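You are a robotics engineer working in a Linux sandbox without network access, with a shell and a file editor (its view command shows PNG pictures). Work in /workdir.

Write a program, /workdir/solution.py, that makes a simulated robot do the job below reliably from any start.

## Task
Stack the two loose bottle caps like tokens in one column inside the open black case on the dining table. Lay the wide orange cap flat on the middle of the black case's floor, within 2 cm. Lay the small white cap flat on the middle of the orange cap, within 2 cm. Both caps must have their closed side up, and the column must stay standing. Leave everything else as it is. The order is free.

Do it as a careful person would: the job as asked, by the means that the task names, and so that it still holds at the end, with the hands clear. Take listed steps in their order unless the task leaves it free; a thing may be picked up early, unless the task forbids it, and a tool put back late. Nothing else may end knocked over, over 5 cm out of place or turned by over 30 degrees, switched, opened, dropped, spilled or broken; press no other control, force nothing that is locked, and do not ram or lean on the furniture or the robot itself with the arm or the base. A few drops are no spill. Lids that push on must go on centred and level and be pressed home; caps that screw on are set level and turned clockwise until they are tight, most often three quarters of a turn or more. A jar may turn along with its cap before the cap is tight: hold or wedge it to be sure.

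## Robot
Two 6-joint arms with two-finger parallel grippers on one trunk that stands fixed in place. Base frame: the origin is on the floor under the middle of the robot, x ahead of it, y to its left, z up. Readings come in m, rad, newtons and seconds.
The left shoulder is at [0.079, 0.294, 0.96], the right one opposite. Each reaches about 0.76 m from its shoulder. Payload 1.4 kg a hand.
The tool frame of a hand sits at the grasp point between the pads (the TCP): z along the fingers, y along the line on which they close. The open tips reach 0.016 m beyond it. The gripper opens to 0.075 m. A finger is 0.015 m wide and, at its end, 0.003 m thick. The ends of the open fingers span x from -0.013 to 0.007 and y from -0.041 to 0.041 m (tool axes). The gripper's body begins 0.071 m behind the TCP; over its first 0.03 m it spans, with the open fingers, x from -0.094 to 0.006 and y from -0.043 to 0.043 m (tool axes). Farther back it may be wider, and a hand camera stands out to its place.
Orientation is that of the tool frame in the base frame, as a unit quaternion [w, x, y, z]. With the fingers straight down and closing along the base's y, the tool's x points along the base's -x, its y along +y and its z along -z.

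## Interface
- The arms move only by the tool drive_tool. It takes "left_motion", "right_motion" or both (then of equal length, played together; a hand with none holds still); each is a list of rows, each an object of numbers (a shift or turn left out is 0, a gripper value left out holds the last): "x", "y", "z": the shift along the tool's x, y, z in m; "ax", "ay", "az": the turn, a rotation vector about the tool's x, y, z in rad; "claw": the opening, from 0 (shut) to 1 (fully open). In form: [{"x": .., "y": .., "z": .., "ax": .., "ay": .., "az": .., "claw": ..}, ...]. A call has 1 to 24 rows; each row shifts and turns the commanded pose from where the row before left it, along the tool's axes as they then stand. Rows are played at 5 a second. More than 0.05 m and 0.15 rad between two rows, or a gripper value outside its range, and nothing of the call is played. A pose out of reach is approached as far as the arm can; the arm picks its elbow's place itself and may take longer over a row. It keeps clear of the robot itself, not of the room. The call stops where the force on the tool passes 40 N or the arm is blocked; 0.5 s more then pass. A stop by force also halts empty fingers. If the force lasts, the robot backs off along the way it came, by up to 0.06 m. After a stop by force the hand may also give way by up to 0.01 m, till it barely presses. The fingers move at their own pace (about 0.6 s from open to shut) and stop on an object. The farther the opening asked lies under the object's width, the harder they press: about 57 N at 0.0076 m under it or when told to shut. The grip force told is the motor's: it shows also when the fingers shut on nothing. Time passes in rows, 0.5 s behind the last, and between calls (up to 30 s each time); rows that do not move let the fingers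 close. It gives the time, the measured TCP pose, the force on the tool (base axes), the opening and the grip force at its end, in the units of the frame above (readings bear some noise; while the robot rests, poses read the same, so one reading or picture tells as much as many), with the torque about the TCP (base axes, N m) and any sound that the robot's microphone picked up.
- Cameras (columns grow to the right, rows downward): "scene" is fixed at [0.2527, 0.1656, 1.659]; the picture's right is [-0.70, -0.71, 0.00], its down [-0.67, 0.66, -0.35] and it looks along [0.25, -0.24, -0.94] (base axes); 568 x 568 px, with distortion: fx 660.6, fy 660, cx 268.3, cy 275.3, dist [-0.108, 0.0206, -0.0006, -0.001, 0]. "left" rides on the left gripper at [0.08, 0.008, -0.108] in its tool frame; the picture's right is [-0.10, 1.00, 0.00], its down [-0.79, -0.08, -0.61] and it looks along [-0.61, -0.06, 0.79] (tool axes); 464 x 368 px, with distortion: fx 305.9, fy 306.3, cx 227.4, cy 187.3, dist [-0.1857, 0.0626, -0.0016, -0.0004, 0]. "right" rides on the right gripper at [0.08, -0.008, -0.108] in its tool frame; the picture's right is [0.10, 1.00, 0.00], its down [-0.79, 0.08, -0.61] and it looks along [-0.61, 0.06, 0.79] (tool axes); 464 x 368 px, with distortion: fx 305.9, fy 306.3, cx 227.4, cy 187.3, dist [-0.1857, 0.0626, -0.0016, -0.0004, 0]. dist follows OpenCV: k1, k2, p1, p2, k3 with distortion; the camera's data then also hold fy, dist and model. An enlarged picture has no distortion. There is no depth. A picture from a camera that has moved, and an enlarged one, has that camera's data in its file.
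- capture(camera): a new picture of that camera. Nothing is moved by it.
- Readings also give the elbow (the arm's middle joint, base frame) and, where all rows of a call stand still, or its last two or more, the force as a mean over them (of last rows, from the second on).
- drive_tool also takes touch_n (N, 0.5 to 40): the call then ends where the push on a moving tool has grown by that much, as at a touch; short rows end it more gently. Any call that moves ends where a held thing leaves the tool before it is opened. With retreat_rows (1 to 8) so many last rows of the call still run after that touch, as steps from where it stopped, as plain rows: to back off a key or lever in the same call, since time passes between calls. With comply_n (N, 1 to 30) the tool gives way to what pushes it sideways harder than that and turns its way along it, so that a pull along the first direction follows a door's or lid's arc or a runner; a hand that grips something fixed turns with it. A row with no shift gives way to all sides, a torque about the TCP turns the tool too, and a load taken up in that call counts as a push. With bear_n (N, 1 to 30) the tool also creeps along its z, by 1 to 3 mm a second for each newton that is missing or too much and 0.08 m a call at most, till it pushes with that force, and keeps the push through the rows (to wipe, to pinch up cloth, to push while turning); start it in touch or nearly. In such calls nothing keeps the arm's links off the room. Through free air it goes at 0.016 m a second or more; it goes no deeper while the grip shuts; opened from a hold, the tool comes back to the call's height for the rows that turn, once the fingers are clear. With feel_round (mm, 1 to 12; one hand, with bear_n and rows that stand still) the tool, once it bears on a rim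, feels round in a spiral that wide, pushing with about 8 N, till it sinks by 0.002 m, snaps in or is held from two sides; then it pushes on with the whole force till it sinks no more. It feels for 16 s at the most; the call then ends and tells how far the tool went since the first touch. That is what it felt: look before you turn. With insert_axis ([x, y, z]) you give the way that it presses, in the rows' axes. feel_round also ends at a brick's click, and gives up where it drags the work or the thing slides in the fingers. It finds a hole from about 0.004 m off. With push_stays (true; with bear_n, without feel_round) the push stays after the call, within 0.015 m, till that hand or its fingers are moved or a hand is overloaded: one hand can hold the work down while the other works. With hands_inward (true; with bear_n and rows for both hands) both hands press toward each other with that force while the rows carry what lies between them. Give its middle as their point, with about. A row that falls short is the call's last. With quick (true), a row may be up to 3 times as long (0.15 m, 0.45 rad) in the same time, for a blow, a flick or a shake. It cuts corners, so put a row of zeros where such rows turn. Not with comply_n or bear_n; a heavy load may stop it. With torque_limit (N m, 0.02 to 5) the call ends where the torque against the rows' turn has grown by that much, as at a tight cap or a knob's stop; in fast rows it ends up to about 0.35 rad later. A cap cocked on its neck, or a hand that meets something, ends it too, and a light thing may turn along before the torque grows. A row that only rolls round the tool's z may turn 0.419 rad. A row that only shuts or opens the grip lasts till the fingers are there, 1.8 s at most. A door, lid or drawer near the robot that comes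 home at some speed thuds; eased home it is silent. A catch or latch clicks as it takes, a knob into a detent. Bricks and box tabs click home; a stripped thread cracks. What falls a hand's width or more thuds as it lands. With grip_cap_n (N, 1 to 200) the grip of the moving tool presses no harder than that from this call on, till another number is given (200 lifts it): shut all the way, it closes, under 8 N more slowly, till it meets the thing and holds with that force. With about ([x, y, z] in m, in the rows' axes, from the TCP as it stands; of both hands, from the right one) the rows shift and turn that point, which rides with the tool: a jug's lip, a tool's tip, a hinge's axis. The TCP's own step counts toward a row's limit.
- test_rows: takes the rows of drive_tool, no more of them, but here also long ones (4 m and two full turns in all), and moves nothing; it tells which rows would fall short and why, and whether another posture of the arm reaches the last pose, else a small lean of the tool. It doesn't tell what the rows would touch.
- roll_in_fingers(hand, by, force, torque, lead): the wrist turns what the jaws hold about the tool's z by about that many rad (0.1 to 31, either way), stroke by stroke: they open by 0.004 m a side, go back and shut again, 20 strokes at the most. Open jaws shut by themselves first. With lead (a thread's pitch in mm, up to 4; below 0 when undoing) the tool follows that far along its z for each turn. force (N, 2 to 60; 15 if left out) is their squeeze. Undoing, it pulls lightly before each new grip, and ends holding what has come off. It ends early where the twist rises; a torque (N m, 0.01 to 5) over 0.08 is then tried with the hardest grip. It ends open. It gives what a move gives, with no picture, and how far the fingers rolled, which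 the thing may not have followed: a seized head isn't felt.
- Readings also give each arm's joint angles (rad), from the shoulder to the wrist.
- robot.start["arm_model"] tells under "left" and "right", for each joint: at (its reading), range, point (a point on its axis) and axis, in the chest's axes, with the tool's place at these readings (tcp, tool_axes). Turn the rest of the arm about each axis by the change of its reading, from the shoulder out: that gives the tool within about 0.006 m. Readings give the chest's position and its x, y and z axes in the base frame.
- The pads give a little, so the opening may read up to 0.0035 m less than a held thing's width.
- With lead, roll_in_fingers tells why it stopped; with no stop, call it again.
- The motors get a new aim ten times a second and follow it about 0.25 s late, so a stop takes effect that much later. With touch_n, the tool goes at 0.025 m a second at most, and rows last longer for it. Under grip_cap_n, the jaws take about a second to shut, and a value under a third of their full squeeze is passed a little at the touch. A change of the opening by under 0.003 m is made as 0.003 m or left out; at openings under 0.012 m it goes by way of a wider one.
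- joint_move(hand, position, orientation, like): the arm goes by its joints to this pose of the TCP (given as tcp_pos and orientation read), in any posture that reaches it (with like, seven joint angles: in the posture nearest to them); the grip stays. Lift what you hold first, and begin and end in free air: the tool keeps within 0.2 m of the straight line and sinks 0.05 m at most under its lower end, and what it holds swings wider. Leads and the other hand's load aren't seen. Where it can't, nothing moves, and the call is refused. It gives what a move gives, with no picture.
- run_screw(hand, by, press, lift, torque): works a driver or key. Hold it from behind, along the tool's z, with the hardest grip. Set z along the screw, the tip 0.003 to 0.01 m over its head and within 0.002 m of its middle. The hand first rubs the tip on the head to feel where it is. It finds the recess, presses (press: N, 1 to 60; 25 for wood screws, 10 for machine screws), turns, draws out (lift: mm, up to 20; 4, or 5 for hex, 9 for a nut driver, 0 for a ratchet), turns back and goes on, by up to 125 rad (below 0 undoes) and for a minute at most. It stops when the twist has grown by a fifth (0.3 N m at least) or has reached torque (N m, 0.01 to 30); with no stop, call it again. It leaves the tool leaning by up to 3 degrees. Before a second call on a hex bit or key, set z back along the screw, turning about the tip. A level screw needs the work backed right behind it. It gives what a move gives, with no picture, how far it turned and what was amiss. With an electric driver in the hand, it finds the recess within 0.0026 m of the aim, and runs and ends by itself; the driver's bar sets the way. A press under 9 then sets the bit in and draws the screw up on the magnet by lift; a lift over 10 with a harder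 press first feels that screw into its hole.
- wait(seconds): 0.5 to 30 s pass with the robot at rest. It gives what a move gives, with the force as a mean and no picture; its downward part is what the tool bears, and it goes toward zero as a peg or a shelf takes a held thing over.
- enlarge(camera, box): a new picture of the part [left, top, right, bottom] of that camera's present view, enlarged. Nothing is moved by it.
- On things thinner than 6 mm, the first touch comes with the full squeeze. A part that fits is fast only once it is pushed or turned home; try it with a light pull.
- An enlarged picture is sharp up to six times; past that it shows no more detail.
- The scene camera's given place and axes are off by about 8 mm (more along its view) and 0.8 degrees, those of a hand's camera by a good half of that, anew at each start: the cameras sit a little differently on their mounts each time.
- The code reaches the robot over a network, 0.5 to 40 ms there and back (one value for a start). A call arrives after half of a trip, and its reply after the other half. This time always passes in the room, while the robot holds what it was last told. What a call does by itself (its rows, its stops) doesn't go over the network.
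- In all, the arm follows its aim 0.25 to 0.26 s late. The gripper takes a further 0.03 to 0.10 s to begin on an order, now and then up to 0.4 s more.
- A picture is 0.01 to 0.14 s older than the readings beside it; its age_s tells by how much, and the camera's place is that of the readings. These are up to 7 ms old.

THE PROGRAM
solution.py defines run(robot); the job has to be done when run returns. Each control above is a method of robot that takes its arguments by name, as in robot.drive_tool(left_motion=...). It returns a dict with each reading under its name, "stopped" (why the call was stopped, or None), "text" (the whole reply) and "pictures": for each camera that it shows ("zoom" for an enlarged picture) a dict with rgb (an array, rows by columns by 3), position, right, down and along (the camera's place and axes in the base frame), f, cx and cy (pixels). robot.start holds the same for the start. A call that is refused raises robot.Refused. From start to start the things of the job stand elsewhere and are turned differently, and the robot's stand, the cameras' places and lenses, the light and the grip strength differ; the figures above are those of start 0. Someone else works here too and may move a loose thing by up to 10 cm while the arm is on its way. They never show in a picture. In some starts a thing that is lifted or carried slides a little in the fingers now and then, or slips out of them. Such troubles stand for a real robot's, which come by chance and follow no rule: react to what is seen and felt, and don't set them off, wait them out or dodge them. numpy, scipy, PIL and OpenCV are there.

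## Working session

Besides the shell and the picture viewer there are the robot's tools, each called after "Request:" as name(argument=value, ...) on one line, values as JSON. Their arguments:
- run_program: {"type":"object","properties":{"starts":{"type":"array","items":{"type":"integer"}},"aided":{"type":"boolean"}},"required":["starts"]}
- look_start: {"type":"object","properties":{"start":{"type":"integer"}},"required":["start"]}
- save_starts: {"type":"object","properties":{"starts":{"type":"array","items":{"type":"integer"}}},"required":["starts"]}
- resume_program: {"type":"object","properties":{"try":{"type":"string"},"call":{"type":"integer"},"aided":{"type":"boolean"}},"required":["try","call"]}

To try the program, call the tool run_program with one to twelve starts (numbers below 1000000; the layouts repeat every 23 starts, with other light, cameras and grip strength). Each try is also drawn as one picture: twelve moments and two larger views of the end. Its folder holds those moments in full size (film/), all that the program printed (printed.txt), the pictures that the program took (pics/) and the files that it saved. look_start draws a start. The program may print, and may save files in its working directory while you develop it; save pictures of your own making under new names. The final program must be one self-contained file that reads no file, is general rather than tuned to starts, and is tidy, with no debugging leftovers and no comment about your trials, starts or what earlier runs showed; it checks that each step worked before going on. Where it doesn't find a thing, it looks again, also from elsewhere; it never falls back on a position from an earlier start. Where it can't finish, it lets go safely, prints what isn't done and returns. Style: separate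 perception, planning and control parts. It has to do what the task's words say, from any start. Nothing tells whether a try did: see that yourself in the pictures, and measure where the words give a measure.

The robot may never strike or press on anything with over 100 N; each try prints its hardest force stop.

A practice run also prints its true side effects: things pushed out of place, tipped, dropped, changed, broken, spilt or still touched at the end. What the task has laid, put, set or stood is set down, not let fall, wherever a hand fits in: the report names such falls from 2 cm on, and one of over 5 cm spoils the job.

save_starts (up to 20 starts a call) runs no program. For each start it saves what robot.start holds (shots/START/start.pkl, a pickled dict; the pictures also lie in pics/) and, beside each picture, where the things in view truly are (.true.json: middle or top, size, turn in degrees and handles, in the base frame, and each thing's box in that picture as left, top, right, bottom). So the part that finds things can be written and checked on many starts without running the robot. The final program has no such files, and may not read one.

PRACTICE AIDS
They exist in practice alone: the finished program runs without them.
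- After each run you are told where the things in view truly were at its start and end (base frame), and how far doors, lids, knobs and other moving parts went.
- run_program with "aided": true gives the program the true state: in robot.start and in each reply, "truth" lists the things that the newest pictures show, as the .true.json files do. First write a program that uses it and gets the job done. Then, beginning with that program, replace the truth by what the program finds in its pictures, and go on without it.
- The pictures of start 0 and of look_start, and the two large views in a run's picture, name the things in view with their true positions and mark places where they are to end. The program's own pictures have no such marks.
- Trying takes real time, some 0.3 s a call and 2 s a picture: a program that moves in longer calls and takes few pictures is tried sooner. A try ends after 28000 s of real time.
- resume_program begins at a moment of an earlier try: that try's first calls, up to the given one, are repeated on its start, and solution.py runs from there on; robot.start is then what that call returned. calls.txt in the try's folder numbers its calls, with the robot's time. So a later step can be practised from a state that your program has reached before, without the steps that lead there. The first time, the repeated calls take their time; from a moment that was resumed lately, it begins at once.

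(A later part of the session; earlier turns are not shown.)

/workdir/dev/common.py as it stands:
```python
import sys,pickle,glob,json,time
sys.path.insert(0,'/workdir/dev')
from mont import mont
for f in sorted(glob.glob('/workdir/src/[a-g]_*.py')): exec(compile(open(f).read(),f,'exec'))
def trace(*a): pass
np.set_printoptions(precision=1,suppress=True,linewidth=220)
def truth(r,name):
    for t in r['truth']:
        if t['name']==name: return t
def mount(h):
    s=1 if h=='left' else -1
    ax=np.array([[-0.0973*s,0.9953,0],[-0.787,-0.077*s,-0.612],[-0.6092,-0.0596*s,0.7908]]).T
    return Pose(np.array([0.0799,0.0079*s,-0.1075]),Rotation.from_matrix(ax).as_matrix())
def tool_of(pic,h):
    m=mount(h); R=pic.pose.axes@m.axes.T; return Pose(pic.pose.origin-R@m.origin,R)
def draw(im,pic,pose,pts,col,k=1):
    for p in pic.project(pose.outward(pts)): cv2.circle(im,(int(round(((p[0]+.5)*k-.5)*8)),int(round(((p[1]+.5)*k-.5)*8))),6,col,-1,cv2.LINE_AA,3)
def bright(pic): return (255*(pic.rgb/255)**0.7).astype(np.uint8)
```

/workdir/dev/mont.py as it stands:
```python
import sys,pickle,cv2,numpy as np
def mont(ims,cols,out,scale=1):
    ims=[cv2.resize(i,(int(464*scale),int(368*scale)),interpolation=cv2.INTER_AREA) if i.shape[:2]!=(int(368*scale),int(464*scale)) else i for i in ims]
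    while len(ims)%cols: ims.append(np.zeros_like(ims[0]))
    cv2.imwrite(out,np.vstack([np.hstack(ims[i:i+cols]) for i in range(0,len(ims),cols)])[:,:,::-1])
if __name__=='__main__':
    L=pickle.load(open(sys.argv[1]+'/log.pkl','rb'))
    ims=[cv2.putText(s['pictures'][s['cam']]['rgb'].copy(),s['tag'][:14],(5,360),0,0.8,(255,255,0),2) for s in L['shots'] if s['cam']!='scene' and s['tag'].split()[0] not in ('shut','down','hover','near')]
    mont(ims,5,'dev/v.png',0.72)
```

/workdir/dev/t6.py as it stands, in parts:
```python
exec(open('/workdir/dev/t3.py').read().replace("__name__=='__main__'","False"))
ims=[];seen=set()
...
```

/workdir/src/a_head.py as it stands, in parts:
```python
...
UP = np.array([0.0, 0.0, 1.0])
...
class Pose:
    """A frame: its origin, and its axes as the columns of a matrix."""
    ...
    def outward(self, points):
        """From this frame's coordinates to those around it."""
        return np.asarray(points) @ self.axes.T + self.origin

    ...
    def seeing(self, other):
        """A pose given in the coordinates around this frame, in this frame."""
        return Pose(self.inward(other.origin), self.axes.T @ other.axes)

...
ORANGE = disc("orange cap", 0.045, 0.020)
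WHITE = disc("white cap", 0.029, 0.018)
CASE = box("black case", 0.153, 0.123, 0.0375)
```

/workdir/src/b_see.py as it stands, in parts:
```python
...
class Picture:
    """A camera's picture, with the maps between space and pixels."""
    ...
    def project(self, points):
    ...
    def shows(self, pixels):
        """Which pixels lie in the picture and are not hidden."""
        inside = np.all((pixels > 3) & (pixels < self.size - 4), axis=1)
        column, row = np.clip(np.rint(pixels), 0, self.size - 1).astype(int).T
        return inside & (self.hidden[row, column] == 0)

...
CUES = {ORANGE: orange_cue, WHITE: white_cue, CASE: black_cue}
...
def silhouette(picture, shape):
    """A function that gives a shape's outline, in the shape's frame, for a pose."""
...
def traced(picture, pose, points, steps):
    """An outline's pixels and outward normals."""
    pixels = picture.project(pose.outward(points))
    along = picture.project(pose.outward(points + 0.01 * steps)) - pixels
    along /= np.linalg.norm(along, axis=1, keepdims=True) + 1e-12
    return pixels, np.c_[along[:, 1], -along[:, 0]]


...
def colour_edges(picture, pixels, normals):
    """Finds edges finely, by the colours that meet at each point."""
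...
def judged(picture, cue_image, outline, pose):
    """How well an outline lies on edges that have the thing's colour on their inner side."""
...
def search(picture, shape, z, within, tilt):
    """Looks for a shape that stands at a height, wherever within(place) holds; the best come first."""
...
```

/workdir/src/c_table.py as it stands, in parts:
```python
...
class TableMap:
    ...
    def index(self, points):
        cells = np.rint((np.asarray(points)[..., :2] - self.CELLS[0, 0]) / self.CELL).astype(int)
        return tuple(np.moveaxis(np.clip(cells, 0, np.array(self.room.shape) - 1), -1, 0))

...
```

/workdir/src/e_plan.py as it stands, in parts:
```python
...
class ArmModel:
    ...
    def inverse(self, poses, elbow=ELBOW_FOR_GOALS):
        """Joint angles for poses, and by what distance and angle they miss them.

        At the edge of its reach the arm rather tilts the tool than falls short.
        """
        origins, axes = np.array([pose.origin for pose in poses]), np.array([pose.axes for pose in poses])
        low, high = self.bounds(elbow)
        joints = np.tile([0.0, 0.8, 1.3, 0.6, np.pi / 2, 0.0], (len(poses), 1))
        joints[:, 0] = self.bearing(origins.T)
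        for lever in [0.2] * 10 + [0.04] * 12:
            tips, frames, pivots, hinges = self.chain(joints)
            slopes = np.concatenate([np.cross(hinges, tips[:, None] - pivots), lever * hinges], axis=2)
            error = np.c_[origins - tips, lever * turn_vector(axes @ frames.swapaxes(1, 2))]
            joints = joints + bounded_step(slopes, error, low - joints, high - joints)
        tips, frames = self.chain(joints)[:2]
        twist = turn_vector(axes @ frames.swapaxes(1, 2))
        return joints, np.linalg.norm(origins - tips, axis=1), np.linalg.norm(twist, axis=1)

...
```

```bash
cd /workdir && sed -i 's/joints\[:, 0\] = self.bearing(origins.T)/joints[:, 0] = self.bearing(origins.T) * self.axes[0, 2]/' src/e_plan.py && python dev/t9.py; cat dev/t7.py; python dev/t7.py
```

```text
left 0.5 0.65s ok 0.83 jump max 29.9 all 29.9 n>4mm 3 ok&bad 1 jointjump 0.125 [4216  378  747  626   29    4]
    [0.51 1.   0.15 0.39] [0.09 0.86 0.5  1.48 1.68 0.33] 33 10
    [0.53 0.95 0.06 0.3 ] [1.19 0.96 0.5  1.48 1.66 0.3 ] 46 10
    [0.52 1.   0.3  0.39] [0.99 0.86 0.5  1.48 1.76 0.58] 38 17
    [ 0.52  0.93 -0.29  0.21] [ 0.04  0.99  0.5   1.48  1.4  -0.52] 38 15
left 0.3 0.61s ok 0.85 jump max 2.7 all 2.7 n>4mm 0 ok&bad 0 jointjump 0.072 [4298  378  761  555    8    0]
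right 0.5 0.59s ok 0.84 jump max 11.7 all 23.2 n>4mm 3 ok&bad 1 jointjump 0.356 [4247  391  715  612   33    2]
    [0.52 0.98 0.3  0.28] [-0.69  0.9   0.5   1.48  1.42 -0.55] 32 16
    [0.52 0.96 0.14 0.23] [ 0.34  0.94  0.5   1.48  1.49 -0.29] 37 9
right 0.3 0.58s ok 0.84 jump max 19.8 all 19.8 n>4mm 5 ok&bad 4 jointjump 0.496 [4226  415  762  584   13    0]
exec(open('/workdir/dev/common.py').read())
NM={ORANGE:'detergent bottle cap',WHITE:'lotion bottle cap',CASE:'storage case'}
hd=lambda s: np.degrees(np.arctan2(s.site.axes[1,0],s.site.axes[0,0]))
for n in range(23):
    r=pickle.load(open(f'shots/{n}/start.pkl','rb')); tr={'truth':json.load(open(glob.glob(f'shots/{n}/pics/*scene*.true.json')[0]))['things']}
    pic=Picture(r['pictures']['scene']); models={s:ArmModel(r['arm_model'][s],np.array(r['chest position'])) for s in ('left','right')}
    places=settled({sh:candidates(pic,sh,1e-4)[0].pose for sh in (CASE,ORANGE,WHITE)},pic.pose.origin); table=TableMap(pic)
    for it in range(5):
        mv=next_move(places)
        if mv is None: break
        t0=time.time()
        try: p=Planner(models,table,places,mv[0],[]).transfer(*mv[1:])
        except Setback as e: print(n,e); break
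        m=models[p.side]
        print(f'{n:2d} {p.cap.name[0]}>{(p.onto.name if p.onto else "table")[0]} {p.side:5s} lean {np.degrees(p.lean):.0f} take R{level_distance(p.take.site.origin,m.base):.3f} sw{hd(p.take)-np.degrees(m.bearing(p.take.site.origin)):4.0f} c{p.take.cost:4.1f} g{p.take.gap:.3f} put R{level_distance(p.put.site.origin,m.base):.3f} sw{hd(p.put)-np.degrees(m.bearing(p.put.site.origin)):4.0f} c{p.put.cost:4.1f} h{p.height:.3f} tot {p.cost:.1f} {time.time()-t0:.1f}s')
        places[p.cap]=upright(p.put.site.origin)
 0 o>b right lean 37 take R0.511 sw   0 c 0.0 g0.075 put R0.626 sw -15 c 1.2 h0.820 tot 1.5 0.3s
 0 w>o right lean 43 take R0.613 sw  45 c 2.5 g0.059 put R0.626 sw -15 c 0.1 h0.820 tot 4.9 0.2s
 1 o>b right lean 40 take R0.456 sw  30 c 0.4 g0.075 put R0.635 sw  15 c 1.1 h0.820 tot 2.6 0.2s
 1 w>o right lean 40 take R0.557 sw   0 c 0.0 g0.059 put R0.635 sw   0 c 0.1 h0.820 tot 1.1 0.2s
 2 o>b right lean 37 take R0.532 sw  -0 c 0.0 g0.075 put R0.625 sw   0 c 0.8 h0.820 tot 1.0 0.2s
 2 w>o right lean 40 take R0.631 sw   0 c 0.0 g0.059 put R0.625 sw   0 c 0.0 h0.820 tot 1.0 0.2s
 3 o>b right lean 28 take R0.479 sw   0 c 0.0 g0.075 put R0.570 sw  15 c 0.1 h0.820 tot 0.1 0.3s
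 3 w>o right lean 31 take R0.578 sw  30 c 0.4 g0.059 put R0.570 sw   0 c 0.0 h0.820 tot 0.4 0.2s
 4 o>b right lean 28 take R0.502 sw -15 c 0.1 g0.075 put R0.521 sw  -0 c 0.0 h0.820 tot 0.1 0.2s
 4 w>o left  lean 34 take R0.323 sw   0 c 0.0 g0.059 put R0.590 sw   0 c 0.0 h0.820 tot 0.0 0.2s
 5 o>b right lean 37 take R0.573 sw   0 c 0.0 g0.075 put R0.612 sw -15 c 0.8 h0.820 tot 1.0 0.2s
 5 w>o right lean 46 take R0.670 sw   0 c 1.1 g0.059 put R0.612 sw   0 c 0.0 h0.820 tot 5.1 0.2s
 6 o>b right lean 25 take R0.503 sw  60 c 4.1 g0.075 put R0.501 sw -15 c 0.1 h0.820 tot 4.3 0.2s
 6 w>o right lean 34 take R0.604 sw -15 c 0.1 g0.059 put R0.501 sw   0 c 0.0 h0.820 tot 0.1 0.2s
 7 o>b right lean 34 take R0.472 sw   0 c 0.0 g0.075 put R0.606 sw   0 c 0.0 h0.820 tot 0.0 0.2s
 7 w>o right lean 34 take R0.571 sw   0 c 0.0 g0.059 put R0.606 sw   0 c 0.0 h0.820 tot 0.0 0.2s
 8 o>b right lean 46 take R0.477 sw   0 c 0.0 g0.075 put R0.650 sw -30 c 1.7 h0.820 tot 5.7 0.2s
 8 w>o right lean 46 take R0.576 sw   0 c 0.0 g0.059 put R0.650 sw -30 c 2.0 h0.820 tot 6.0 0.2s
 9 o>b right lean 37 take R0.489 sw   0 c 0.0 g0.075 put R0.605 sw -30 c 1.1 h0.820 tot 1.4 0.2s
 9 w>o right lean 34 take R0.587 sw  -0 c 0.0 g0.059 put R0.605 sw -15 c 0.2 h0.820 tot 0.2 0.2s
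10 o>b left  lean 37 take R0.306 sw -15 c 0.1 g0.075 put R0.625 sw  15 c 1.2 h0.820 tot 1.5 0.2s
10 w>o left  lean 37 take R0.338 sw   0 c 0.0 g0.059 put R0.625 sw   0 c 0.2 h0.820 tot 0.5 0.2s
11 o>b right lean 34 take R0.582 sw   0 c 0.0 g0.075 put R0.538 sw   0 c 0.0 h0.820 tot 0.0 0.2s
11 w>o left  lean 46 take R0.518 sw  30 c 0.4 g0.059 put R0.664 sw   0 c 0.5 h0.820 tot 4.9 0.2s
12 o>b left  lean 28 take R0.298 sw -15 c 0.1 g0.075 put R0.583 sw   0 c 0.4 h0.820 tot 0.5 0.2s
12 w>o left  lean 34 take R0.357 sw   0 c 0.0 g0.059 put R0.583 sw   0 c 0.0 h0.820 tot 0.0 0.2s
13 o>b left  lean 28 take R0.299 sw -15 c 0.1 g0.075 put R0.583 sw   0 c 0.2 h0.853 tot 0.3 0.2s
13 w>o right lean 34 take R0.591 sw   0 c 0.0 g0.059 put R0.534 sw  -0 c 0.0 h0.820 tot 0.0 0.2s
14 o>b left  lean 40 take R0.510 sw   0 c 0.0 g0.075 put R0.639 sw -15 c 0.7 h0.820 tot 1.7 0.2s
14 w>o left  lean 40 take R0.550 sw   0 c 0.0 g0.059 put R0.639 sw  -0 c 0.4 h0.820 tot 1.4 0.2s
15 o>b left  lean 40 take R0.321 sw -30 c 4.8 g0.075 put R0.636 sw   0 c 0.1 h0.875 tot 5.9 0.2s
15 w>o left  lean 40 take R0.366 sw -45 c 0.9 g0.059 put R0.636 sw   0 c 0.2 h0.834 tot 2.1 0.2s
16 o>b right lean 31 take R0.545 sw   0 c 0.0 g0.075 put R0.579 sw   0 c 0.0 h0.820 tot 0.0 0.2s
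16 w>o left  lean 31 take R0.426 sw   0 c 0.0 g0.059 put R0.590 sw   0 c 0.0 h0.820 tot 0.0 0.2s
17 o>b left  lean 31 take R0.359 sw   0 c 0.0 g0.075 put R0.522 sw   0 c 0.0 h0.820 tot 0.0 0.3s
17 w>o right lean 28 take R0.552 sw  30 c 0.4 g0.059 put R0.485 sw   0 c 0.0 h0.820 tot 0.4 0.3s
18 o>b right lean 31 take R0.482 sw   0 c 0.0 g0.075 put R0.502 sw  -0 c 0.0 h0.820 tot 0.0 0.2s
18 w>o left  lean 34 take R0.310 sw   0 c 0.0 g0.059 put R0.580 sw   0 c 0.0 h0.820 tot 0.0 0.2s
19 o>b right lean 31 take R0.559 sw   0 c 0.0 g0.075 put R0.589 sw  -0 c 0.0 h0.820 tot 0.0 0.3s
19 w>o left  lean 34 take R0.327 sw   0 c 0.0 g0.059 put R0.611 sw   0 c 0.2 h0.820 tot 0.2 0.2s
20 o>b left  lean 40 take R0.296 sw -30 c 1.5 g0.075 put R0.628 sw  15 c 0.1 h0.875 tot 2.6 0.3s
20 w>o left  lean 37 take R0.338 sw  15 c 0.1 g0.059 put R0.628 sw   0 c 0.6 h0.851 tot 0.9 0.2s
21 o>b right lean 25 take R0.544 sw   0 c 0.0 g0.075 put R0.550 sw   0 c 0.3 h0.820 tot 0.3 0.3s
21 w>o right lean 40 take R0.639 sw  -0 c 0.3 g0.059 put R0.550 sw   0 c 0.0 h0.820 tot 1.3 0.2s
22 o>b left  lean 19 take R0.255 sw -30 c 4.5 g0.059 put R0.549 sw   0 c 0.4 h0.868 tot 5.7 0.2s
22 w>o left  lean 25 take R0.308 sw   0 c 0.0 g0.059 put R0.549 sw   0 c 0.0 h0.820 tot 0.0 0.2s
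```

```bash
cd /workdir && ls runs/011_start104/pics | head -8; cat > dev/t10.py <<'E'
exec(open('/workdir/dev/common.py').read())
from PIL import Image
SH={s.name:s for s in (ORANGE,WHITE,CASE)}
def load_rec(run):
    rec=pickle.load(open(f'{run}/rec.pkl','rb')); files=sorted(glob.glob(f'{run}/pics/*.png'))
    return rec,files
def pic_of(files,r):
    kind,name,t,npic,o,ax,hid,fit,exp=r
    f=[x for x in files if int(x.split('/')[-1].split('_')[0])==npic]
    f=f[0]; d=json.load(open(f[:-4]+'.json')); d['rgb']=np.array(Image.open(f).convert('RGB'))
    p=Picture(d,2 if kind=='zoom' else 1); p.pose=Pose(o,ax); p.hidden=np.unpackbits(hid)[:p.hidden.size].reshape(p.hidden.shape).copy()
    return p
if __name__=='__main__':
    run=sys.argv[1]; rec,files=load_rec(run); ims=[]
    for r in rec:
        if r[0]=='find' and any(abs(r[2]-float(t))<0.11 for t in sys.argv[2:]):
            p=pic_of(files,r); im=np.ascontiguousarray((255*(p.rgb/255)**0.5).astype(np.uint8)); sh=SH[r[1]]
            for pose,col in ((Pose(*r[7]),(0,255,0)),(Pose(*r[8]),(255,0,0))): draw(im,p,pose,silhouette(p,sh)(pose)[0],col)
            cv2.putText(im,f'{r[2]:.1f}',(5,360),0,.8,(255,255,0),2); ims.append(im)
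    while len(ims)%3: ims.append(ims[0]*0)
    Image.fromarray(np.vstack([np.hstack(ims[i:i+3]) for i in range(0,len(ims),3)])).save('/tmp/v.png')
E
python dev/t10.py runs/011_start104 70.5 72.0 205.9 253.1 254.6 352.0
```

```text
000_left.json
000_left.png
000_right.json
000_right.png
000_scene.json
000_scene.png
004_scene.json
004_scene.pngTraceback (most recent call last):
  File "/workdir/dev/t10.py", line 17, in <module>
    p=pic_of(files,r); im=np.ascontiguousarray((255*(p.rgb/255)**0.5).astype(np.uint8)); sh=SH[r[1]]
  File "/workdir/dev/t10.py", line 10, in pic_of
    f=f[0]; d=json.load(open(f[:-4]+'.json')); d['rgb']=np.array(Image.open(f).convert('RGB'))
      ~^^^
IndexError: list index out of range
```

```bash
cd /workdir && sed -i 's|files=sorted(glob.glob(f.{run}/pics/\*.png.))|files=sorted([f for f in glob.glob(f"{run}/pics/*.png") if not f.split("/")[-1].startswith("000")],key=lambda x:int(x.split("/")[-1].split("_")[0]))|; s|    f=\[x for x in files if .*|    f=files[npic-1:npic]|' dev/t10.py; ls runs/011_start104/pics/*.png | wc -l; ls runs/011_start104/pics/*.png | sed 's|.*/||' | tr '\n' ' ' | cut -c1-600; python - <<'E'
import pickle
print([(r[0],r[3],round(r[2],1)) for r in pickle.load(open('/workdir/runs/011_start104/rec.pkl','rb'))][:14])
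E
```

```text
106
000_left.png 000_right.png 000_scene.png 004_scene.png 005_zoom.png 006_zoom.png 007_zoom.png 012_left.png 014_left.png 015_left.png 017_left.png 019_left.png 022_left.png 024_left.png 028_left.png 030_left.png 047_scene.png 048_zoom.png 049_zoom.png 050_zoom.png 054_left.png 056_left.png 058_left.png 060_left.png 064_left.png 067_left.png 069_left.png 087_scene.png 088_zoom.png 089_zoom.png 090_zoom.png 094_left.png 096_left.png 098_left.png 102_left.png 104_left.png 120_scene.png 121_zoom.png 122_zoom.png 123_zoom.png 129_right.png 131_right.png 132_right.png 134_right.png 136_right.png 138_
[('zoom', 2, 6.7), ('zoom', 3, 6.7), ('zoom', 4, 6.7), ('find', 7, 20.2), ('find', 8, 21.6), ('find', 9, 23.1), ('find', 10, 24.2), ('find', 11, 25.0), ('held', 12, 30.3), ('held', 13, 33.4), ('find', 13, 33.4), ('zoom', 15, 51.6), ('zoom', 16, 51.6), ('zoom', 17, 51.6)]
```

```bash
cd /workdir && python dev/t10.py runs/011_start104 70.5 72.0 205.9 253.1 254.6 352.0
```

```text
(no output)
```

View /tmp/v.png

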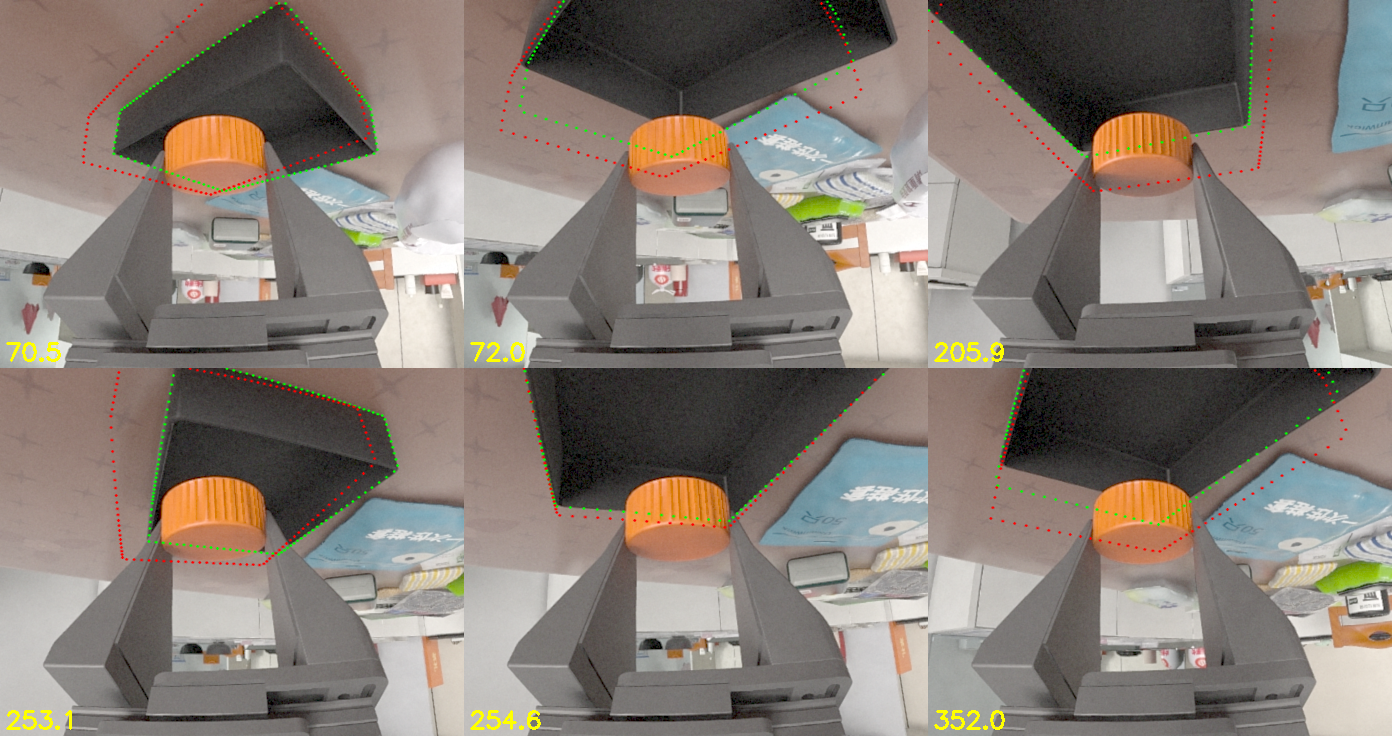

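```bash
cd /workdir && for d in runs/010_start0 runs/011_start1*; do echo "== $d"; awk '/PLAN/{print substr($0,10,75)} /find black|find orange/{f=substr($0,10,150)} /^\[.*\] low /{printf "   %s\n   %s :", f, substr($0,10,40)} /lower want/{printf " %s/%s", $(NF>0?0:0)=="" ? "" : gensub(/.*want ([-0-9.]+) is ([-0-9.]+).*/,"\\1",1,$0), gensub(/.*want ([-0-9.]+) is ([-0-9.]+).*/,"\\2",1,$0); w=1} /move/{if(w){print ""; w=0}}' $d/out.txt 2>/dev/null | head -12; done 2>&1 | head -5; python - <<'E'
import re,glob
for d in ['runs/010_start0']+sorted(glob.glob('runs/011_start1*')):
    if d.endswith('104'): continue
    L=open(d+'/out.txt').read().split('\n'); cur=[];plan='';last=''
    for l in L:
        if 'PLAN' in l: plan=' '.join(l[14:].split()[:7])
        if 'find' in l: last=re.sub(r' +',' ',l[14:])
        m=re.search(r'lower want (\S+) is (\S+) (\[.*\])',l)
        if m: cur.append(m.groups())
        elif cur:
            print(d[-3:],plan[:1],plan[-14:],'|',last[last.index('sup'):last.index('at')],'|',' '.join(f'{c[1]}' for c in cur),'want',cur[-1][0],cur[0][2],cur[-1][2]); cur=[]
E
```

```text
== runs/010_start0
PLAN orange cap black case right lean 37 take 42 (0.0, gap 0.075) put 21 (0
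   find black case sup 0.96 vis 0.41 d [-0.9  2.2  0. ] [-0.1  0.4 -0.1] at [643.6 -72.4 760.2] tilt 3.0
   low [-2.3 -0.1] 8.3 : 5.3/3.5 2.3/3.3 -0.7/1.4 -3.7/1.4
PLAN white cap orange cap right lean 37 take 43 (0.0, gap 0.059) put 21 (0.
rt0 o  right lean 37 | sup 0.96 vis 0.41 d [-0.9 2.2 0. ] [-0.1 0.4 -0.1]  | 3.5 3.3 1.4 1.4 want -3.7 [-3.8 -0.1] [-2.2  0.1]
rt0 w  right lean 37 | sup 0.80 vis 0.82 d [-2.5 0.6 1.5] [ 0.1 0. -0. ]  | 9.2 6.2 4.6 1.3 -1.9 -2.5 want -5.8 [ 2.2 -1.8] [ 4.5 -0.9]
101 o  right lean 37 | sup 1.00 vis 0.41 d [-1.7 0.8 0.9] [ 0.1 0.1 -0. ]  | 7.8 5.0 2.6 2.0 2.3 want -4.5 [-0.8  0. ] [ 2.6 -1.8]
101 w  right lean 37 | sup 0.81 vis 0.81 d [-0.3 -2.3 -0. ] [ 0.1 0. -0. ]  | 10.3 7.3 5.7 1.9 -0.8 -1.9 -1.7 want -7.6 [2.  1.5] [5.8 1.3]
102 o  right lean 34 | sup 0.93 vis 0.38 d [ 2.6 1.6 -1.2] [ 0.4 0.2 -0.3]  | 10.0 6.6 2.8 1.7 1.0 1.0 want -6.5 [0.3 3. ] [2.8 2.6]
102 w  right lean 34 | sup 0.72 vis 0.85 d [-0.8 -1.6 0.2] [ 0.1 -0. 0. ]  | 11.1 7.5 7.3 1.3 -2.3 want 3.3 [0.1 2.2] [-1.1  1.2]
103 o  right lean 28 | sup 0.79 vis 0.47 d [-4.5 -3.5 -3.4] [1.2 0.5 0.6]  | 9.4 7.6 6.6 4.1 2.1 1.8 want -3.5 [-2.2 -1.8] [-0.1  0.2]
103 w p left lean 46 | sup 0.74 vis 0.53 d [0.4 2.3 1.5] [-0. 0. -0.]  | 2.8 3.9 -2.7 want -2.0 [-4.4 -1.1] [-3.1 -0.7]
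105 o e left lean 34 | sup 0.98 vis 0.48 d [1. 0. 2.6] [0.2 0.1 0.3]  | 10.5 6.6 2.6 1.8 1.4 1.3 want -5.5 [0.6 0.2] [3.  0.4]
105 w  right lean 34 | sup 0.91 vis 0.81 d [-1.1 -1.5 -0.1] [ 0. 0. -0.]  | 10.7 7.6 4.2 1.4 -0.3 -0.5 -0.7 want -7.2 [ 1.9 -0.2] [4.3 0.9]
106 o  right lean 40 | sup 1.00 vis 0.49 d [ -3.2 0.3 -20.4] [ 0.2 5.6 -0.2]  | 10.8 9.3 4.8 2.9 0.6 0.6 0.4 want -5.5 [ 0.5 -0. ] [2.7 1.5]
106 o e left lean 46 | sup 1.00 vis 0.38 d [-1.6 1.1 3. ] [-0.3 -0.1 -0.1]  | 3.8 1.3 0.5 1.1 0.4 want -6.8 [-3.4  0.5] [0.5 1.7]
106 w p left lean 46 | sup 0.70 vis 0.28 d [-3.6 0.1 -8.7] [0.1 0. 0. ]  | 14.6 14.1 11.6 9.9 8.4 8.2 7.9 7.7 7.8 want -10.7 [3.9 1.4] [11.4  2.2]
106 w p left lean 46 | sup 0.70 vis 0.28 d [-3.6 0.1 -8.7] [0.1 0. 0. ]  | 13.2 9.5 6.3 2.6 0.1 0.2 -0.2 want -5.3 [-0.5  0.6] [1.1 2.2]
106 w p left lean 46 | sup 0.00 vis 0.00 d [0. 0. 0.] [0. 0. 0.]  | 8.9 6.7 4.0 0.8 -0.6 -0.8 -1.5 want -8.4 [-0.2 -0.6] [3.8 0.9]
107 o e left lean 34 | sup 1.00 vis 0.38 d [ 5.6 -0.3 0.7] [-0.1 -1. -0. ]  | 11.4 7.9 5.0 1.1 0.8 0.6 want -4.6 [ 0.1 -0.2] [ 1.8 -0.1]
107 w p left lean 37 | sup 0.76 vis 0.68 d [-3.5 0.4 1.6] [ 0.1 -0.1 -0. ]  | 4.6 5.1 5.4 2.2 -0.9 -5.1 want -7.1 [2.2 1.2] [3.4 1.2]
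108 o  right lean 28 | sup 0.97 vis 0.48 d [2.8 0.6 0.4] [ 0.1 0.3 -0.1]  | 10.6 7.3 3.6 0.2 -0.4 -0.8 -0.5 want -7.9 [1.  1.2] [2.5 2.3]
108 w p left lean 34 | sup 1.00 vis 0.74 d [-1.2 2.5 2.2] [-0. -0. 0.]  | 0.7 0.7 -1.4 -2.2 want -6.6 [ 2.  -1.7] [ 3.8 -1.7]
109 o e left lean 34 | sup 1.00 vis 0.46 d [ 0.6 0.6 -1.5] [0.1 0.2 0.3]  | 8.9 6.2 2.3 1.7 1.2 0.8 want -5.2 [-0.1 -2.7] [ 4.3 -2.1]
109 w p left lean 28 | sup 0.80 vis 0.78 d [-3.3 1.1 1.8] [-0. -0. -0.]  | 7.1 4.2 1.6 -0.5 -0.9 want -7.5 [ 2.1 -0.2] [ 2.6 -0.5]
110 o  right lean 28 | sup 0.96 vis 0.44 d [3.1 3.3 0.3] [-0. -0.3 -0.1]  | 8.5 5.9 2.9 1.4 1.2 1.3 want -5.8 [-2.   0.2] [1.3 0.1]
110 w  right lean 31 | sup 0.86 vis 0.78 d [-2.4 0.8 1.4] [-0. -0. 0.]  | 8.1 4.2 1.3 -1.5 -3.3 want -3.7 [ 2.  -1.5] [ 2.5 -1.5]
111 o  right lean 31 | sup 0.98 vis 0.40 d [ 5.2 5.2 -0.6] [ 0.1 -0.4 0.4]  | 7.1 3.9 2.2 2.7 2.5 want -5.0 [-2.2 -0.6] [ 1.1 -0.5]
111 w p left lean 34 | sup 0.84 vis 0.79 d [-0.1 0. -0.2] [0.1 0. 0. ]  | 11.2 7.4 6.3 1.6 -1.3 -1.4 -1.6 -1.3 want -9.2 [ 1.8 -0.1] [ 4.4 -0. ]
112 o  right lean 28 | sup 0.98 vis 0.53 d [ 1.9 1.5 -2.6] [-0.1 -0.3 0.2]  | 8.5 5.9 3.4 1.5 0.6 0.3 0.1 want -7.0 [-0.9  0.4] [0.7 0.7]
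112 w p left lean 40 | sup 0.76 vis 0.57 d [1.3 2.8 0.9] [-0. -0.1 0. ]  | -0.2 -0.5 -0.4 0.3 -2.1 want -6.1 [-5.3 -3.6] [-3.3 -3.3]
```

```bash
cd /workdir && cat > dev/stats.py <<'E'
import re,glob,sys,collections,numpy as np
S=collections.defaultdict(list)
for d in sum((sorted(glob.glob(g)) for g in sys.argv[1:]),[]):
    n=0;stage=''
    for l in open(d+'/out.txt'):
        if 'PLAN' in l: n=0;stage='take';cap=l[14]
        m=re.search(r'(find|held) (\w+) \w+ sup (\S+) vis (\S+) d \[(.*?)\] \[(.*?)\]',l)
        if not m: continue
        if m[1]=='held':
            if stage=='take': stage='put';n=0
            key=f'held {m[2]}'
        else: key=f'{cap} {stage}{min(n,2)} {m[2]}'; n+=1
        S[key].append((float(m[3]),float(m[4]),np.linalg.norm(np.array(m[5].split(),float)),np.linalg.norm(np.array(m[6].split(),float)),d.split('start')[1]))
for k in sorted(S):
    a=np.array([x[:4] for x in S[k]]); w=sorted(S[k])[:3]
    print(f'{k:18s} n{len(a):3d} sup',np.percentile(a[:,0],[0,10,50]).round(2),'vis',np.percentile(a[:,1],[0,10,50]).round(2),'d',np.percentile(a[:,2],[50,90,100]).round(1),'rot',np.percentile(a[:,3],[50,100]).round(1),'worst',[x[4] for x in w],'far',max(S[k],key=lambda x:x[2])[4])
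E
python dev/stats.py 'runs/011_start10[1-35-9]' 'runs/011_start11*' runs/010_start0; grep -n "" runs/011_start106/out.txt | sed -n '18,40p' | cut -c1-170
```

```text
held orange        n 38 sup [0.79 0.9  1.  ] vis [0.64 0.65 0.69] d [0.5 3.  5.6] rot [0.5 7.5] worst ['111', '105', '107'] far 111
held white         n 53 sup [0.11 0.51 0.89] vis [0.49 0.56 0.62] d [1.1 5.  9.4] rot [ 0.8 14.8] worst ['106', '103', '106'] far 105
o put0 black       n 13 sup [0.85 0.89 0.98] vis [0.46 0.47 0.77] d [12.3 26.1 28.3] rot [3.7 7.1] worst ['103', '102', '108'] far 107
o put1 black       n 12 sup [0.79 0.93 0.98] vis [0.38 0.38 0.42] d [3.4 6.5 7.4] rot [0.4 1.4] worst ['103', '102', '0'] far 111
o take0 orange     n 13 sup [0.93 0.94 0.99] vis [1. 1. 1.] d [17.1 27.4 28.1] rot [1.8 3. ] worst ['105', '110', '102'] far 112
o take1 orange     n 13 sup [0.86 0.9  0.97] vis [1. 1. 1.] d [3.1 4.5 8. ] rot [1.  2.6] worst ['107', '101', '110'] far 106
o take2 orange     n 21 sup [0.79 0.86 0.92] vis [1. 1. 1.] d [2.6 4.3 4.8] rot [0.2 0.5] worst ['105', '106', '109'] far 106
w put0 black       n 13 sup [0.82 0.89 0.93] vis [0.49 0.59 0.78] d [14.  26.7 28. ] rot [3.9 7.1] worst ['108', '102', '107'] far 107
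w put1 orange      n 13 sup [0.63 0.78 0.97] vis [0.4  0.79 1.  ] d [ 6.5  8.5 15.7] rot [0.5 0.7] worst ['103', '112', '102'] far 107
w put2 orange      n 14 sup [0.   0.71 0.8 ] vis [0.   0.36 0.76] d [ 2.9  7.8 15.1] rot [0.1 0.1] worst ['106', '106', '102'] far 107
w take0 white      n 13 sup [0.74 0.94 1.  ] vis [1. 1. 1.] d [13.  26.1 35.4] rot [1.  2.1] worst ['110', '102', '105'] far 105
w take1 white      n 13 sup [0.68 0.84 0.99] vis [1. 1. 1.] d [3.5 7.2 9.2] rot [0.9 1.9] worst ['110', '111', '102'] far 105
w take2 white      n 20 sup [0.58 0.6  0.81] vis [1. 1. 1.] d [3.2 5.3 6.2] rot [0.2 0.4] worst ['106', '102', '110'] far 108
18:[  27.6]   move right [534.7  49.7 773.2] err [-1.9  1.  -1.8] elbow 0.90 twist 0.0 gap 74.9 F [-1.1, -1.3, 0.2]
19:[  27.6] find orange cap sup 0.86 vis 1.00 d [-0.6  2.6  0.1] [-0.1 -0.1 -0. ] at [539.4  51.6 752.2] tilt 5.7
20:[  27.6] grasp err [-1.  -1.3 -2. ]
21:[  34.5]   move right [538.6  56.3 830.5] err [-0.5 -1.2  1.1] elbow 0.68 twist 0.0 gap 43.9 F [-6.8, -7.2, -1.3]
22:[  34.5] held orange cap sup 0.98 vis 0.69 d [-1.3 -0.2 -1.1] [0.1 2.2 0. ] at [541.8  54.2 812. ] tilt 7.5
23:[  37.0]   move right [590.8 -43.  839.1] err [-0.2 -3.8 -5.8] elbow 1.27 twist 0.0 gap 43.9 F [2.1, 1.2, -1.4]
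24:[  37.0] held orange cap sup 0.92 vis 0.69 d [-1.3  0.   0.5] [-0.1 -0.1 -0. ] at [594.6 -45.  814.7] tilt 0.4
25:[  37.0] find black case sup 1.00 vis 0.49 d [ -3.2   0.3 -20.4] [ 0.2  5.6 -0.2] at [638.4 -20.5 739.6] tilt 5.6
26:[  39.3]   move right [540.6  56.7 830.8] err [ 0.3  5.2 10. ] elbow 0.78 twist 0.0 gap 43.9 F [-8.7, -7.9, 1.0]
27:[  40.1]   move right [540.6  56.7 830.8] err [-0.9 -2.  -2.1] elbow 0.78 twist 0.0 gap 43.9 F [0.0, 0.3, 0.8]
28:[  41.4]   move right [537.2  53.5 785. ] err [ 0.5 -0.4  1.7] elbow 0.92 twist 0.0 gap 43.9 F [3.5, 3.8, 1.1]
29:[  42.2]   lower want 12.5 is 10.8 [ 0.5 -0. ] 
30:[  42.9]   lower want 9.5 is 9.3 [ 0.4 -0. ] 
31:[  43.7]   lower want 6.5 is 4.8 [ 0.1 -0.3] 
32:[  44.4]   lower want 3.5 is 2.9 [0.5 0.1] 
33:[  45.1]   lower want 0.5 is 0.6 [ 0.7 -0.2] 
34:[  45.9]   lower want -2.5 is 0.6 [1.8 0.4] 
35:[  46.6]   lower want -5.5 is 0.4 [2.7 1.5] 
36:[  51.0]   move right [538.1  53.3 850. ] err [ 0.  -1.8 -6.3] elbow 0.81 twist 0.0 gap 57.8 F [0.9, 0.4, -1.7]
37:>>> Setback: the right arm does not reach far enough.
38:[  52.0]   move right [538.1  51.5 890. ] err [ -1.5  -2.4 -13.9] elbow 0.61 twist 0.0 gap 57.8 F [2.4, 2.3, -0.6]
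39:[  52.9]   move right [538.1  51.5 890. ] err [ 2.5  1.1 15.3] elbow 0.61 twist 0.0 gap 57.8 F [-8.0, -7.5, -2.7]
40:[  59.4]   move right [ 281.9 -486.7 1000. ] err [-2.   2.5  0.5] elbow 1.91 twist 0.0 gap 57.8 F [0.9, 0.5, 1.2]
```

```bash
cd /workdir && cat > dev/t11.py <<'E'
exec(open('/workdir/dev/t10.py').read().split("if __name__")[0])
ims=[]
for run in sum((sorted(glob.glob(g)) for g in sys.argv[1:]),[]):
    rec,files=load_rec(run)
    for r in rec:
        if r[0]!='held': continue
        p=pic_of(files,r); sh=SH[r[1]]; fit,exp=Pose(*r[7]),Pose(*r[8]); d=exp.seeing(fit)
        # the recorded mask is from before the cap was hidden
        j=judged(p,CUES[sh](p.logs),silhouette(p,sh),fit)
        if j.support<0.6 or np.linalg.norm(d.origin)>0.0035 or d.tilt>0.1:
            k=3; im=cv2.resize((255*(p.rgb/255)**0.8).astype(np.uint8),None,fx=k,fy=k,interpolation=cv2.INTER_CUBIC)
            for pose,col in ((exp,(255,0,0)),(fit,(0,255,0))): draw(im,p,pose,silhouette(p,sh)(pose)[0],col,k)
            c=(p.project(exp.outward(UP*.01))[0]*k).astype(int); im=np.ascontiguousarray(cv2.resize(im[max(c[1]-190,0):c[1]+190,c[0]-190:c[0]+190],(250,250),interpolation=cv2.INTER_AREA))
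            cv2.putText(im,f'{run.split("start")[1]} {r[2]:.0f} {j.support:.2f} {np.linalg.norm(d.origin)*1000:.0f}mm',(3,242),0,.6,(255,255,0),2); ims.append(im)
print(len(ims)); ims=ims[:28]
while len(ims)%7: ims.append(ims[0]*0)
Image.fromarray(np.vstack([np.hstack(ims[i:i+7]) for i in range(0,len(ims),7)])).save('/tmp/v.png')
E
python dev/t11.py 'runs/011_start1*'
```

```text
18
```

View /tmp/v.png

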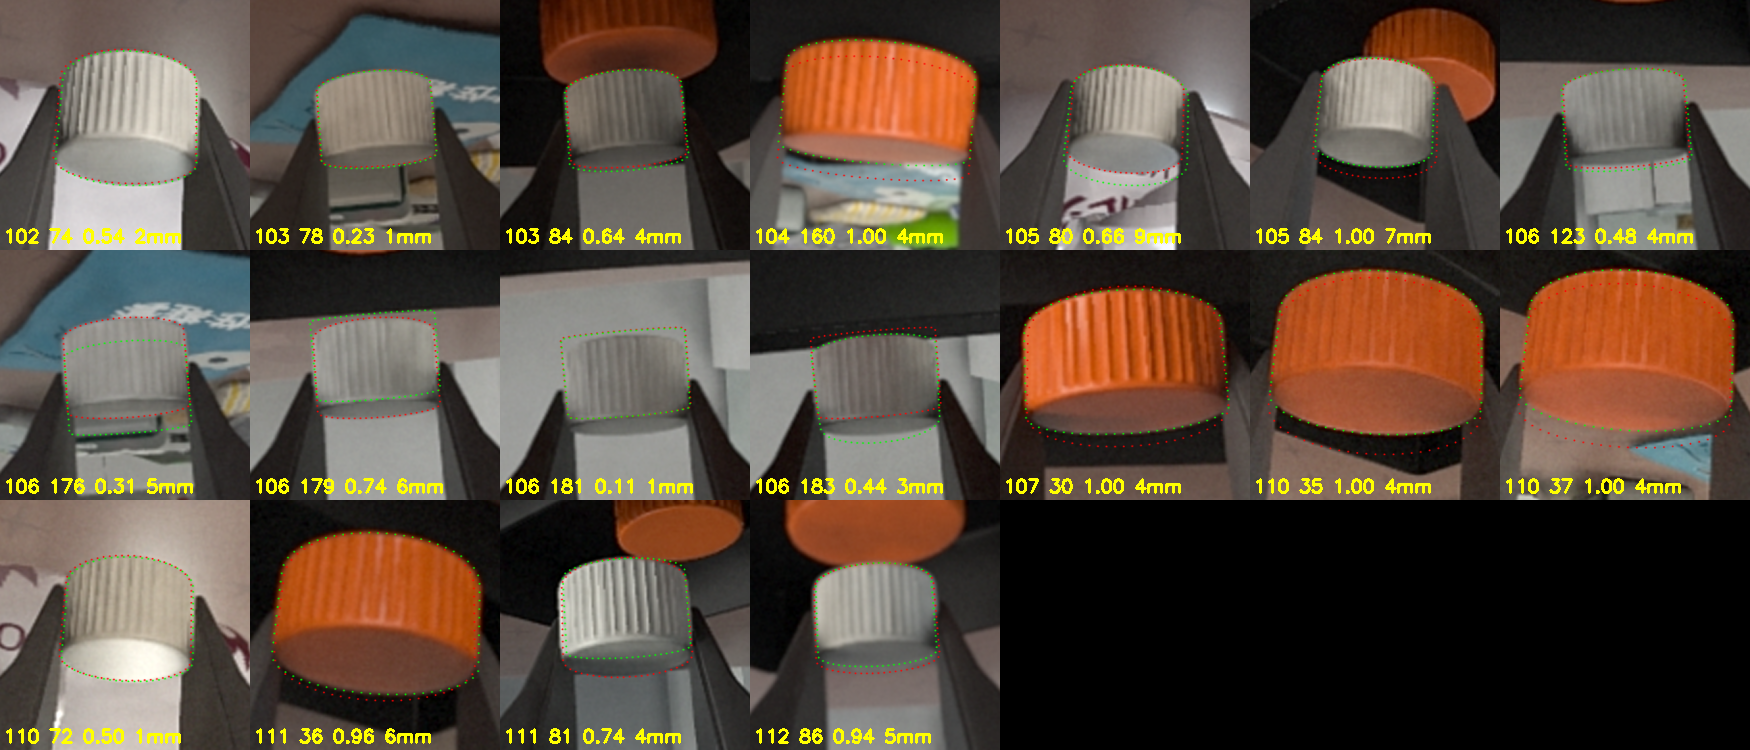

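```bash
cd /workdir && cat > dev/t12.py <<'E'
exec(open('/workdir/dev/t10.py').read().split("if __name__")[0])
def agn(p,sh,pose,tol=1.3,w=0.3):
    px,nr=traced(p,pose,*silhouette(p,sh)(pose)); s,wt=colour_edges(p,px,nr); shown=p.shows(px)
    return (shown&(np.abs(s)<tol)&(wt>w)).sum()/shown.sum()
for run in sum((sorted(glob.glob(g)) for g in sys.argv[1:]),[]):
    rec,files=load_rec(run); out=[]
    for r in rec:
        if r[0]!='held' or r[2]>200: continue
        p=pic_of(files,r); sh=SH[r[1]]; fit,exp=Pose(*r[7]),Pose(*r[8]); d=exp.seeing(fit)
        out.append(f'{sh.name[0]}{r[2]:.0f}:{agn(p,sh,exp)*100:.0f}>{agn(p,sh,fit)*100:.0f}({np.linalg.norm(d.origin)*1000:.0f})')
    print(run[-3:],' '.join(out))
E
python dev/t12.py 'runs/011_start1*'
```

```text
101 o28:91>96(1) o30:92>100(3) o31:100>100(1) w63:100>100(1) w65:98>98(0) w66:98>98(0) w68:98>98(0)
102 o33:81>91(0) o37:89>98(0) o38:96>98(0) w74:83>95(2) w78:88>100(1) w80:86>100(1) w81:100>100(1)
103 o32:98>100(1) o35:100>100(0) o36:100>100(1) w78:96>94(1) w81:100>100(1) w83:100>100(0) w84:68>100(4)
104 o30:100>100(0) o33:45>100(1) o67:96>100(0) o70:98>100(1) o72:98>100(0) o106:98>100(1) o109:92>98(0) o156:12>96(1) o160:38>100(4)
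105 o27:67>100(2) o31:88>83(1) o32:85>94(0) w80:89>80(9) w84:51>100(7) w86:100>100(2) w87:100>100(1)
106 o34:19>98(2) o37:82>92(1) o82:93>98(1) o83:94>96(0) o85:93>94(0) w120:93>100(1) w123:61>48(4) w125:80>100(2) w126:100>100(2) w176:88>55(5) w179:84>85(6) w181:36>41(1) w183:23>54(3)
107 o27:96>86(1) o30:37>100(4) o32:100>100(0) w63:89>93(3) w66:98>98(0) w68:80>89(2) w69:93>93(2) w70:96>93(1)
108 o29:100>100(0) o32:100>100(0) o33:100>100(0) w76:95>95(2) w78:100>100(1) w80:74>100(1) w81:84>100(1)
109 o26:98>100(0) o28:94>94(0) o29:92>100(0) w59:98>100(0) w62:100>100(0) w63:100>100(1) w64:100>100(1)
110 o31:88>96(1) o35:27>100(4) o37:40>100(4) w72:76>90(1) w76:98>95(0) w77:100>100(1) w79:100>100(1)
111 o32:48>79(3) o36:40>96(6) o38:87>92(0) w77:74>89(2) w81:89>76(4) w83:60>67(1) w84:69>69(0)
112 o33:100>100(1) o37:100>100(0) o38:100>100(0) w79:87>89(0) w83:59>93(3) w86:89>94(5) w87:88>93(1)
```

```bash
cd /workdir && for n in 101 102 103 105 107 108 109 110 111 112; do echo -n "$n "; awk '/PLAN/{s=0} /held/{s=1} /find/{if(s) {match($0,/d \[[^]]*\]/); printf "%s%s ", substr($3=="find"?$4:$3,1,1), substr($0,RSTART+2,RLENGTH-2)}} END{print ""}' runs/011_start$n/out.txt | tr -s ' '; done; grep -o '"size": \[[^]]*\]' -h shots/[0-9]/pics/*scene*.true.json | sort | uniq -c | sort -rn | head -5; python - <<'E'
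import json,glob,collections
c=collections.Counter()
for f in glob.glob('/workdir/shots/*/pics/*scene*.true.json'):
    for t in json.load(open(f))['things']:
        if t['name'] in('storage case','detergent bottle cap','lotion bottle cap'): c[t['name'],str(t.get('size'))]+=1
print(c)
E
```

```text
101 b[-7.1 0.6 -2.3] b[-1.7 0.8 0.9] b[-9. -1. -0.7] o[-2.5 -1. 1.9] o[-0.3 -2.3 -0. ] 
102 b[12.1 -7.6 6.6] b[ 2.6 1.6 -1.2] b[11.3 -7.7 7.7] o[-5.9 2.7 -0.1] o[-0.8 -1.6 0.2] 
103 b[ 0.2 -9.8 4.2] b[-4.5 -3.5 -3.4] b[-11.8 6.1 4.5] o[-0.5 6.8 3.1] o[0.4 2.3 1.5] 
105 b[13.6 14.3 -9.4] b[1. 0. 2.6] b[22.3 10. 10.2] o[-6.4 4.6 0.4] o[-1.1 -1.5 -0.1] 
107 b[-14.6 -20.4 13. ] b[ 5.6 -0.3 0.7] b[-14.7 -19.9 13.2] o[10.7 0.8 11.4] o[-6.6 10.1 -9.1] o[-3.5 0.4 1.6] 
108 b[ 4.2 -4.6 2.1] b[2.8 0.6 0.4] b[-8.4 14.4 13.5] o[-2.1 0.9 -0.1] o[-1.2 2.5 2.2] 
109 b[-4. -7.5 8.9] b[ 0.6 0.6 -1.5] b[-3.2 -6.9 6.7] o[-1. 0.6 0.3] o[-3.3 1.1 1.8] 
110 b[ 4.4 -5.4 -0.4] b[3.1 3.3 0.3] b[ 5.3 -5.5 -0. ] o[-3.1 -0.4 0.7] o[-2.4 0.8 1.4] 
111 b[ 5.7 -25.9 5.8] b[ 5.2 5.2 -0.6] b[ 1.6 -21.1 -16.3] o[1.8 6.3 5.7] o[-0.1 0. -0.2] 
112 b[10.5 -5.4 10.9] b[ 1.9 1.5 -2.6] b[-10.6 -8.8 7.8] o[-3.9 3.1 5.6] o[1.3 2.8 0.9] 
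     10 "size": [0.147, 0.117]
     10 "size": [0.05, 0.014, 0.015]
     10 "size": [0.045, 0.045, 0.02]
     10 "size": [0.029, 0.029, 0.018]
      7 "size": [0.153, 0.123, 0.038]
Counter({('detergent bottle cap', '[0.045, 0.045, 0.02]'): 40, ('lotion bottle cap', '[0.029, 0.029, 0.018]'): 40, ('storage case', '[0.153, 0.123, 0.038]'): 37})
```

```bash
cd /workdir && grep -n "find orange\|low \|PLAN\|find black" runs/011_start107/out.txt | tail -8 | cut -c1-150; python dev/t10.py runs/011_start107 $(grep "find" runs/011_start107/out.txt | tail -4 | head -3 | sed 's/^\[ *\([0-9.]*\)\].*/\1/')
```

```text
26:[  33.1] low [ 0.7 -0.6] 13.4
41:[  49.6] PLAN white cap orange cap left lean 37 take -11 (0.0, gap 0.059) put -27 (0.1) h 0.820 cost 0.4 [614.4  16.3 784. ]
57:[  66.2] find black case sup 0.90 vis 0.87 d [-14.7 -19.9  13.2] [-4.7 -0.9 -5.2] at [617.6   0.8 773.2] tilt 4.8
60:[  67.8] find orange cap sup 1.00 vis 0.81 d [10.7  0.8 11.4] [0.1 0.  0. ] at [633.9  -6.4 790.2] tilt 4.7
63:[  69.0] find orange cap sup 1.00 vis 0.57 d [-6.6 10.1 -9.1] [-0.  -0.1 -0. ] at [629.    4.  780.4] tilt 4.9
64:[  69.0] low [12.4 -7.3] 18.5
67:[  70.1] find orange cap sup 0.76 vis 0.68 d [-3.5  0.4  1.6] [ 0.1 -0.1 -0. ] at [625.5   4.8 781.7] tilt 4.9
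68:[  70.1] low [3.7 1.5] 10.9
```

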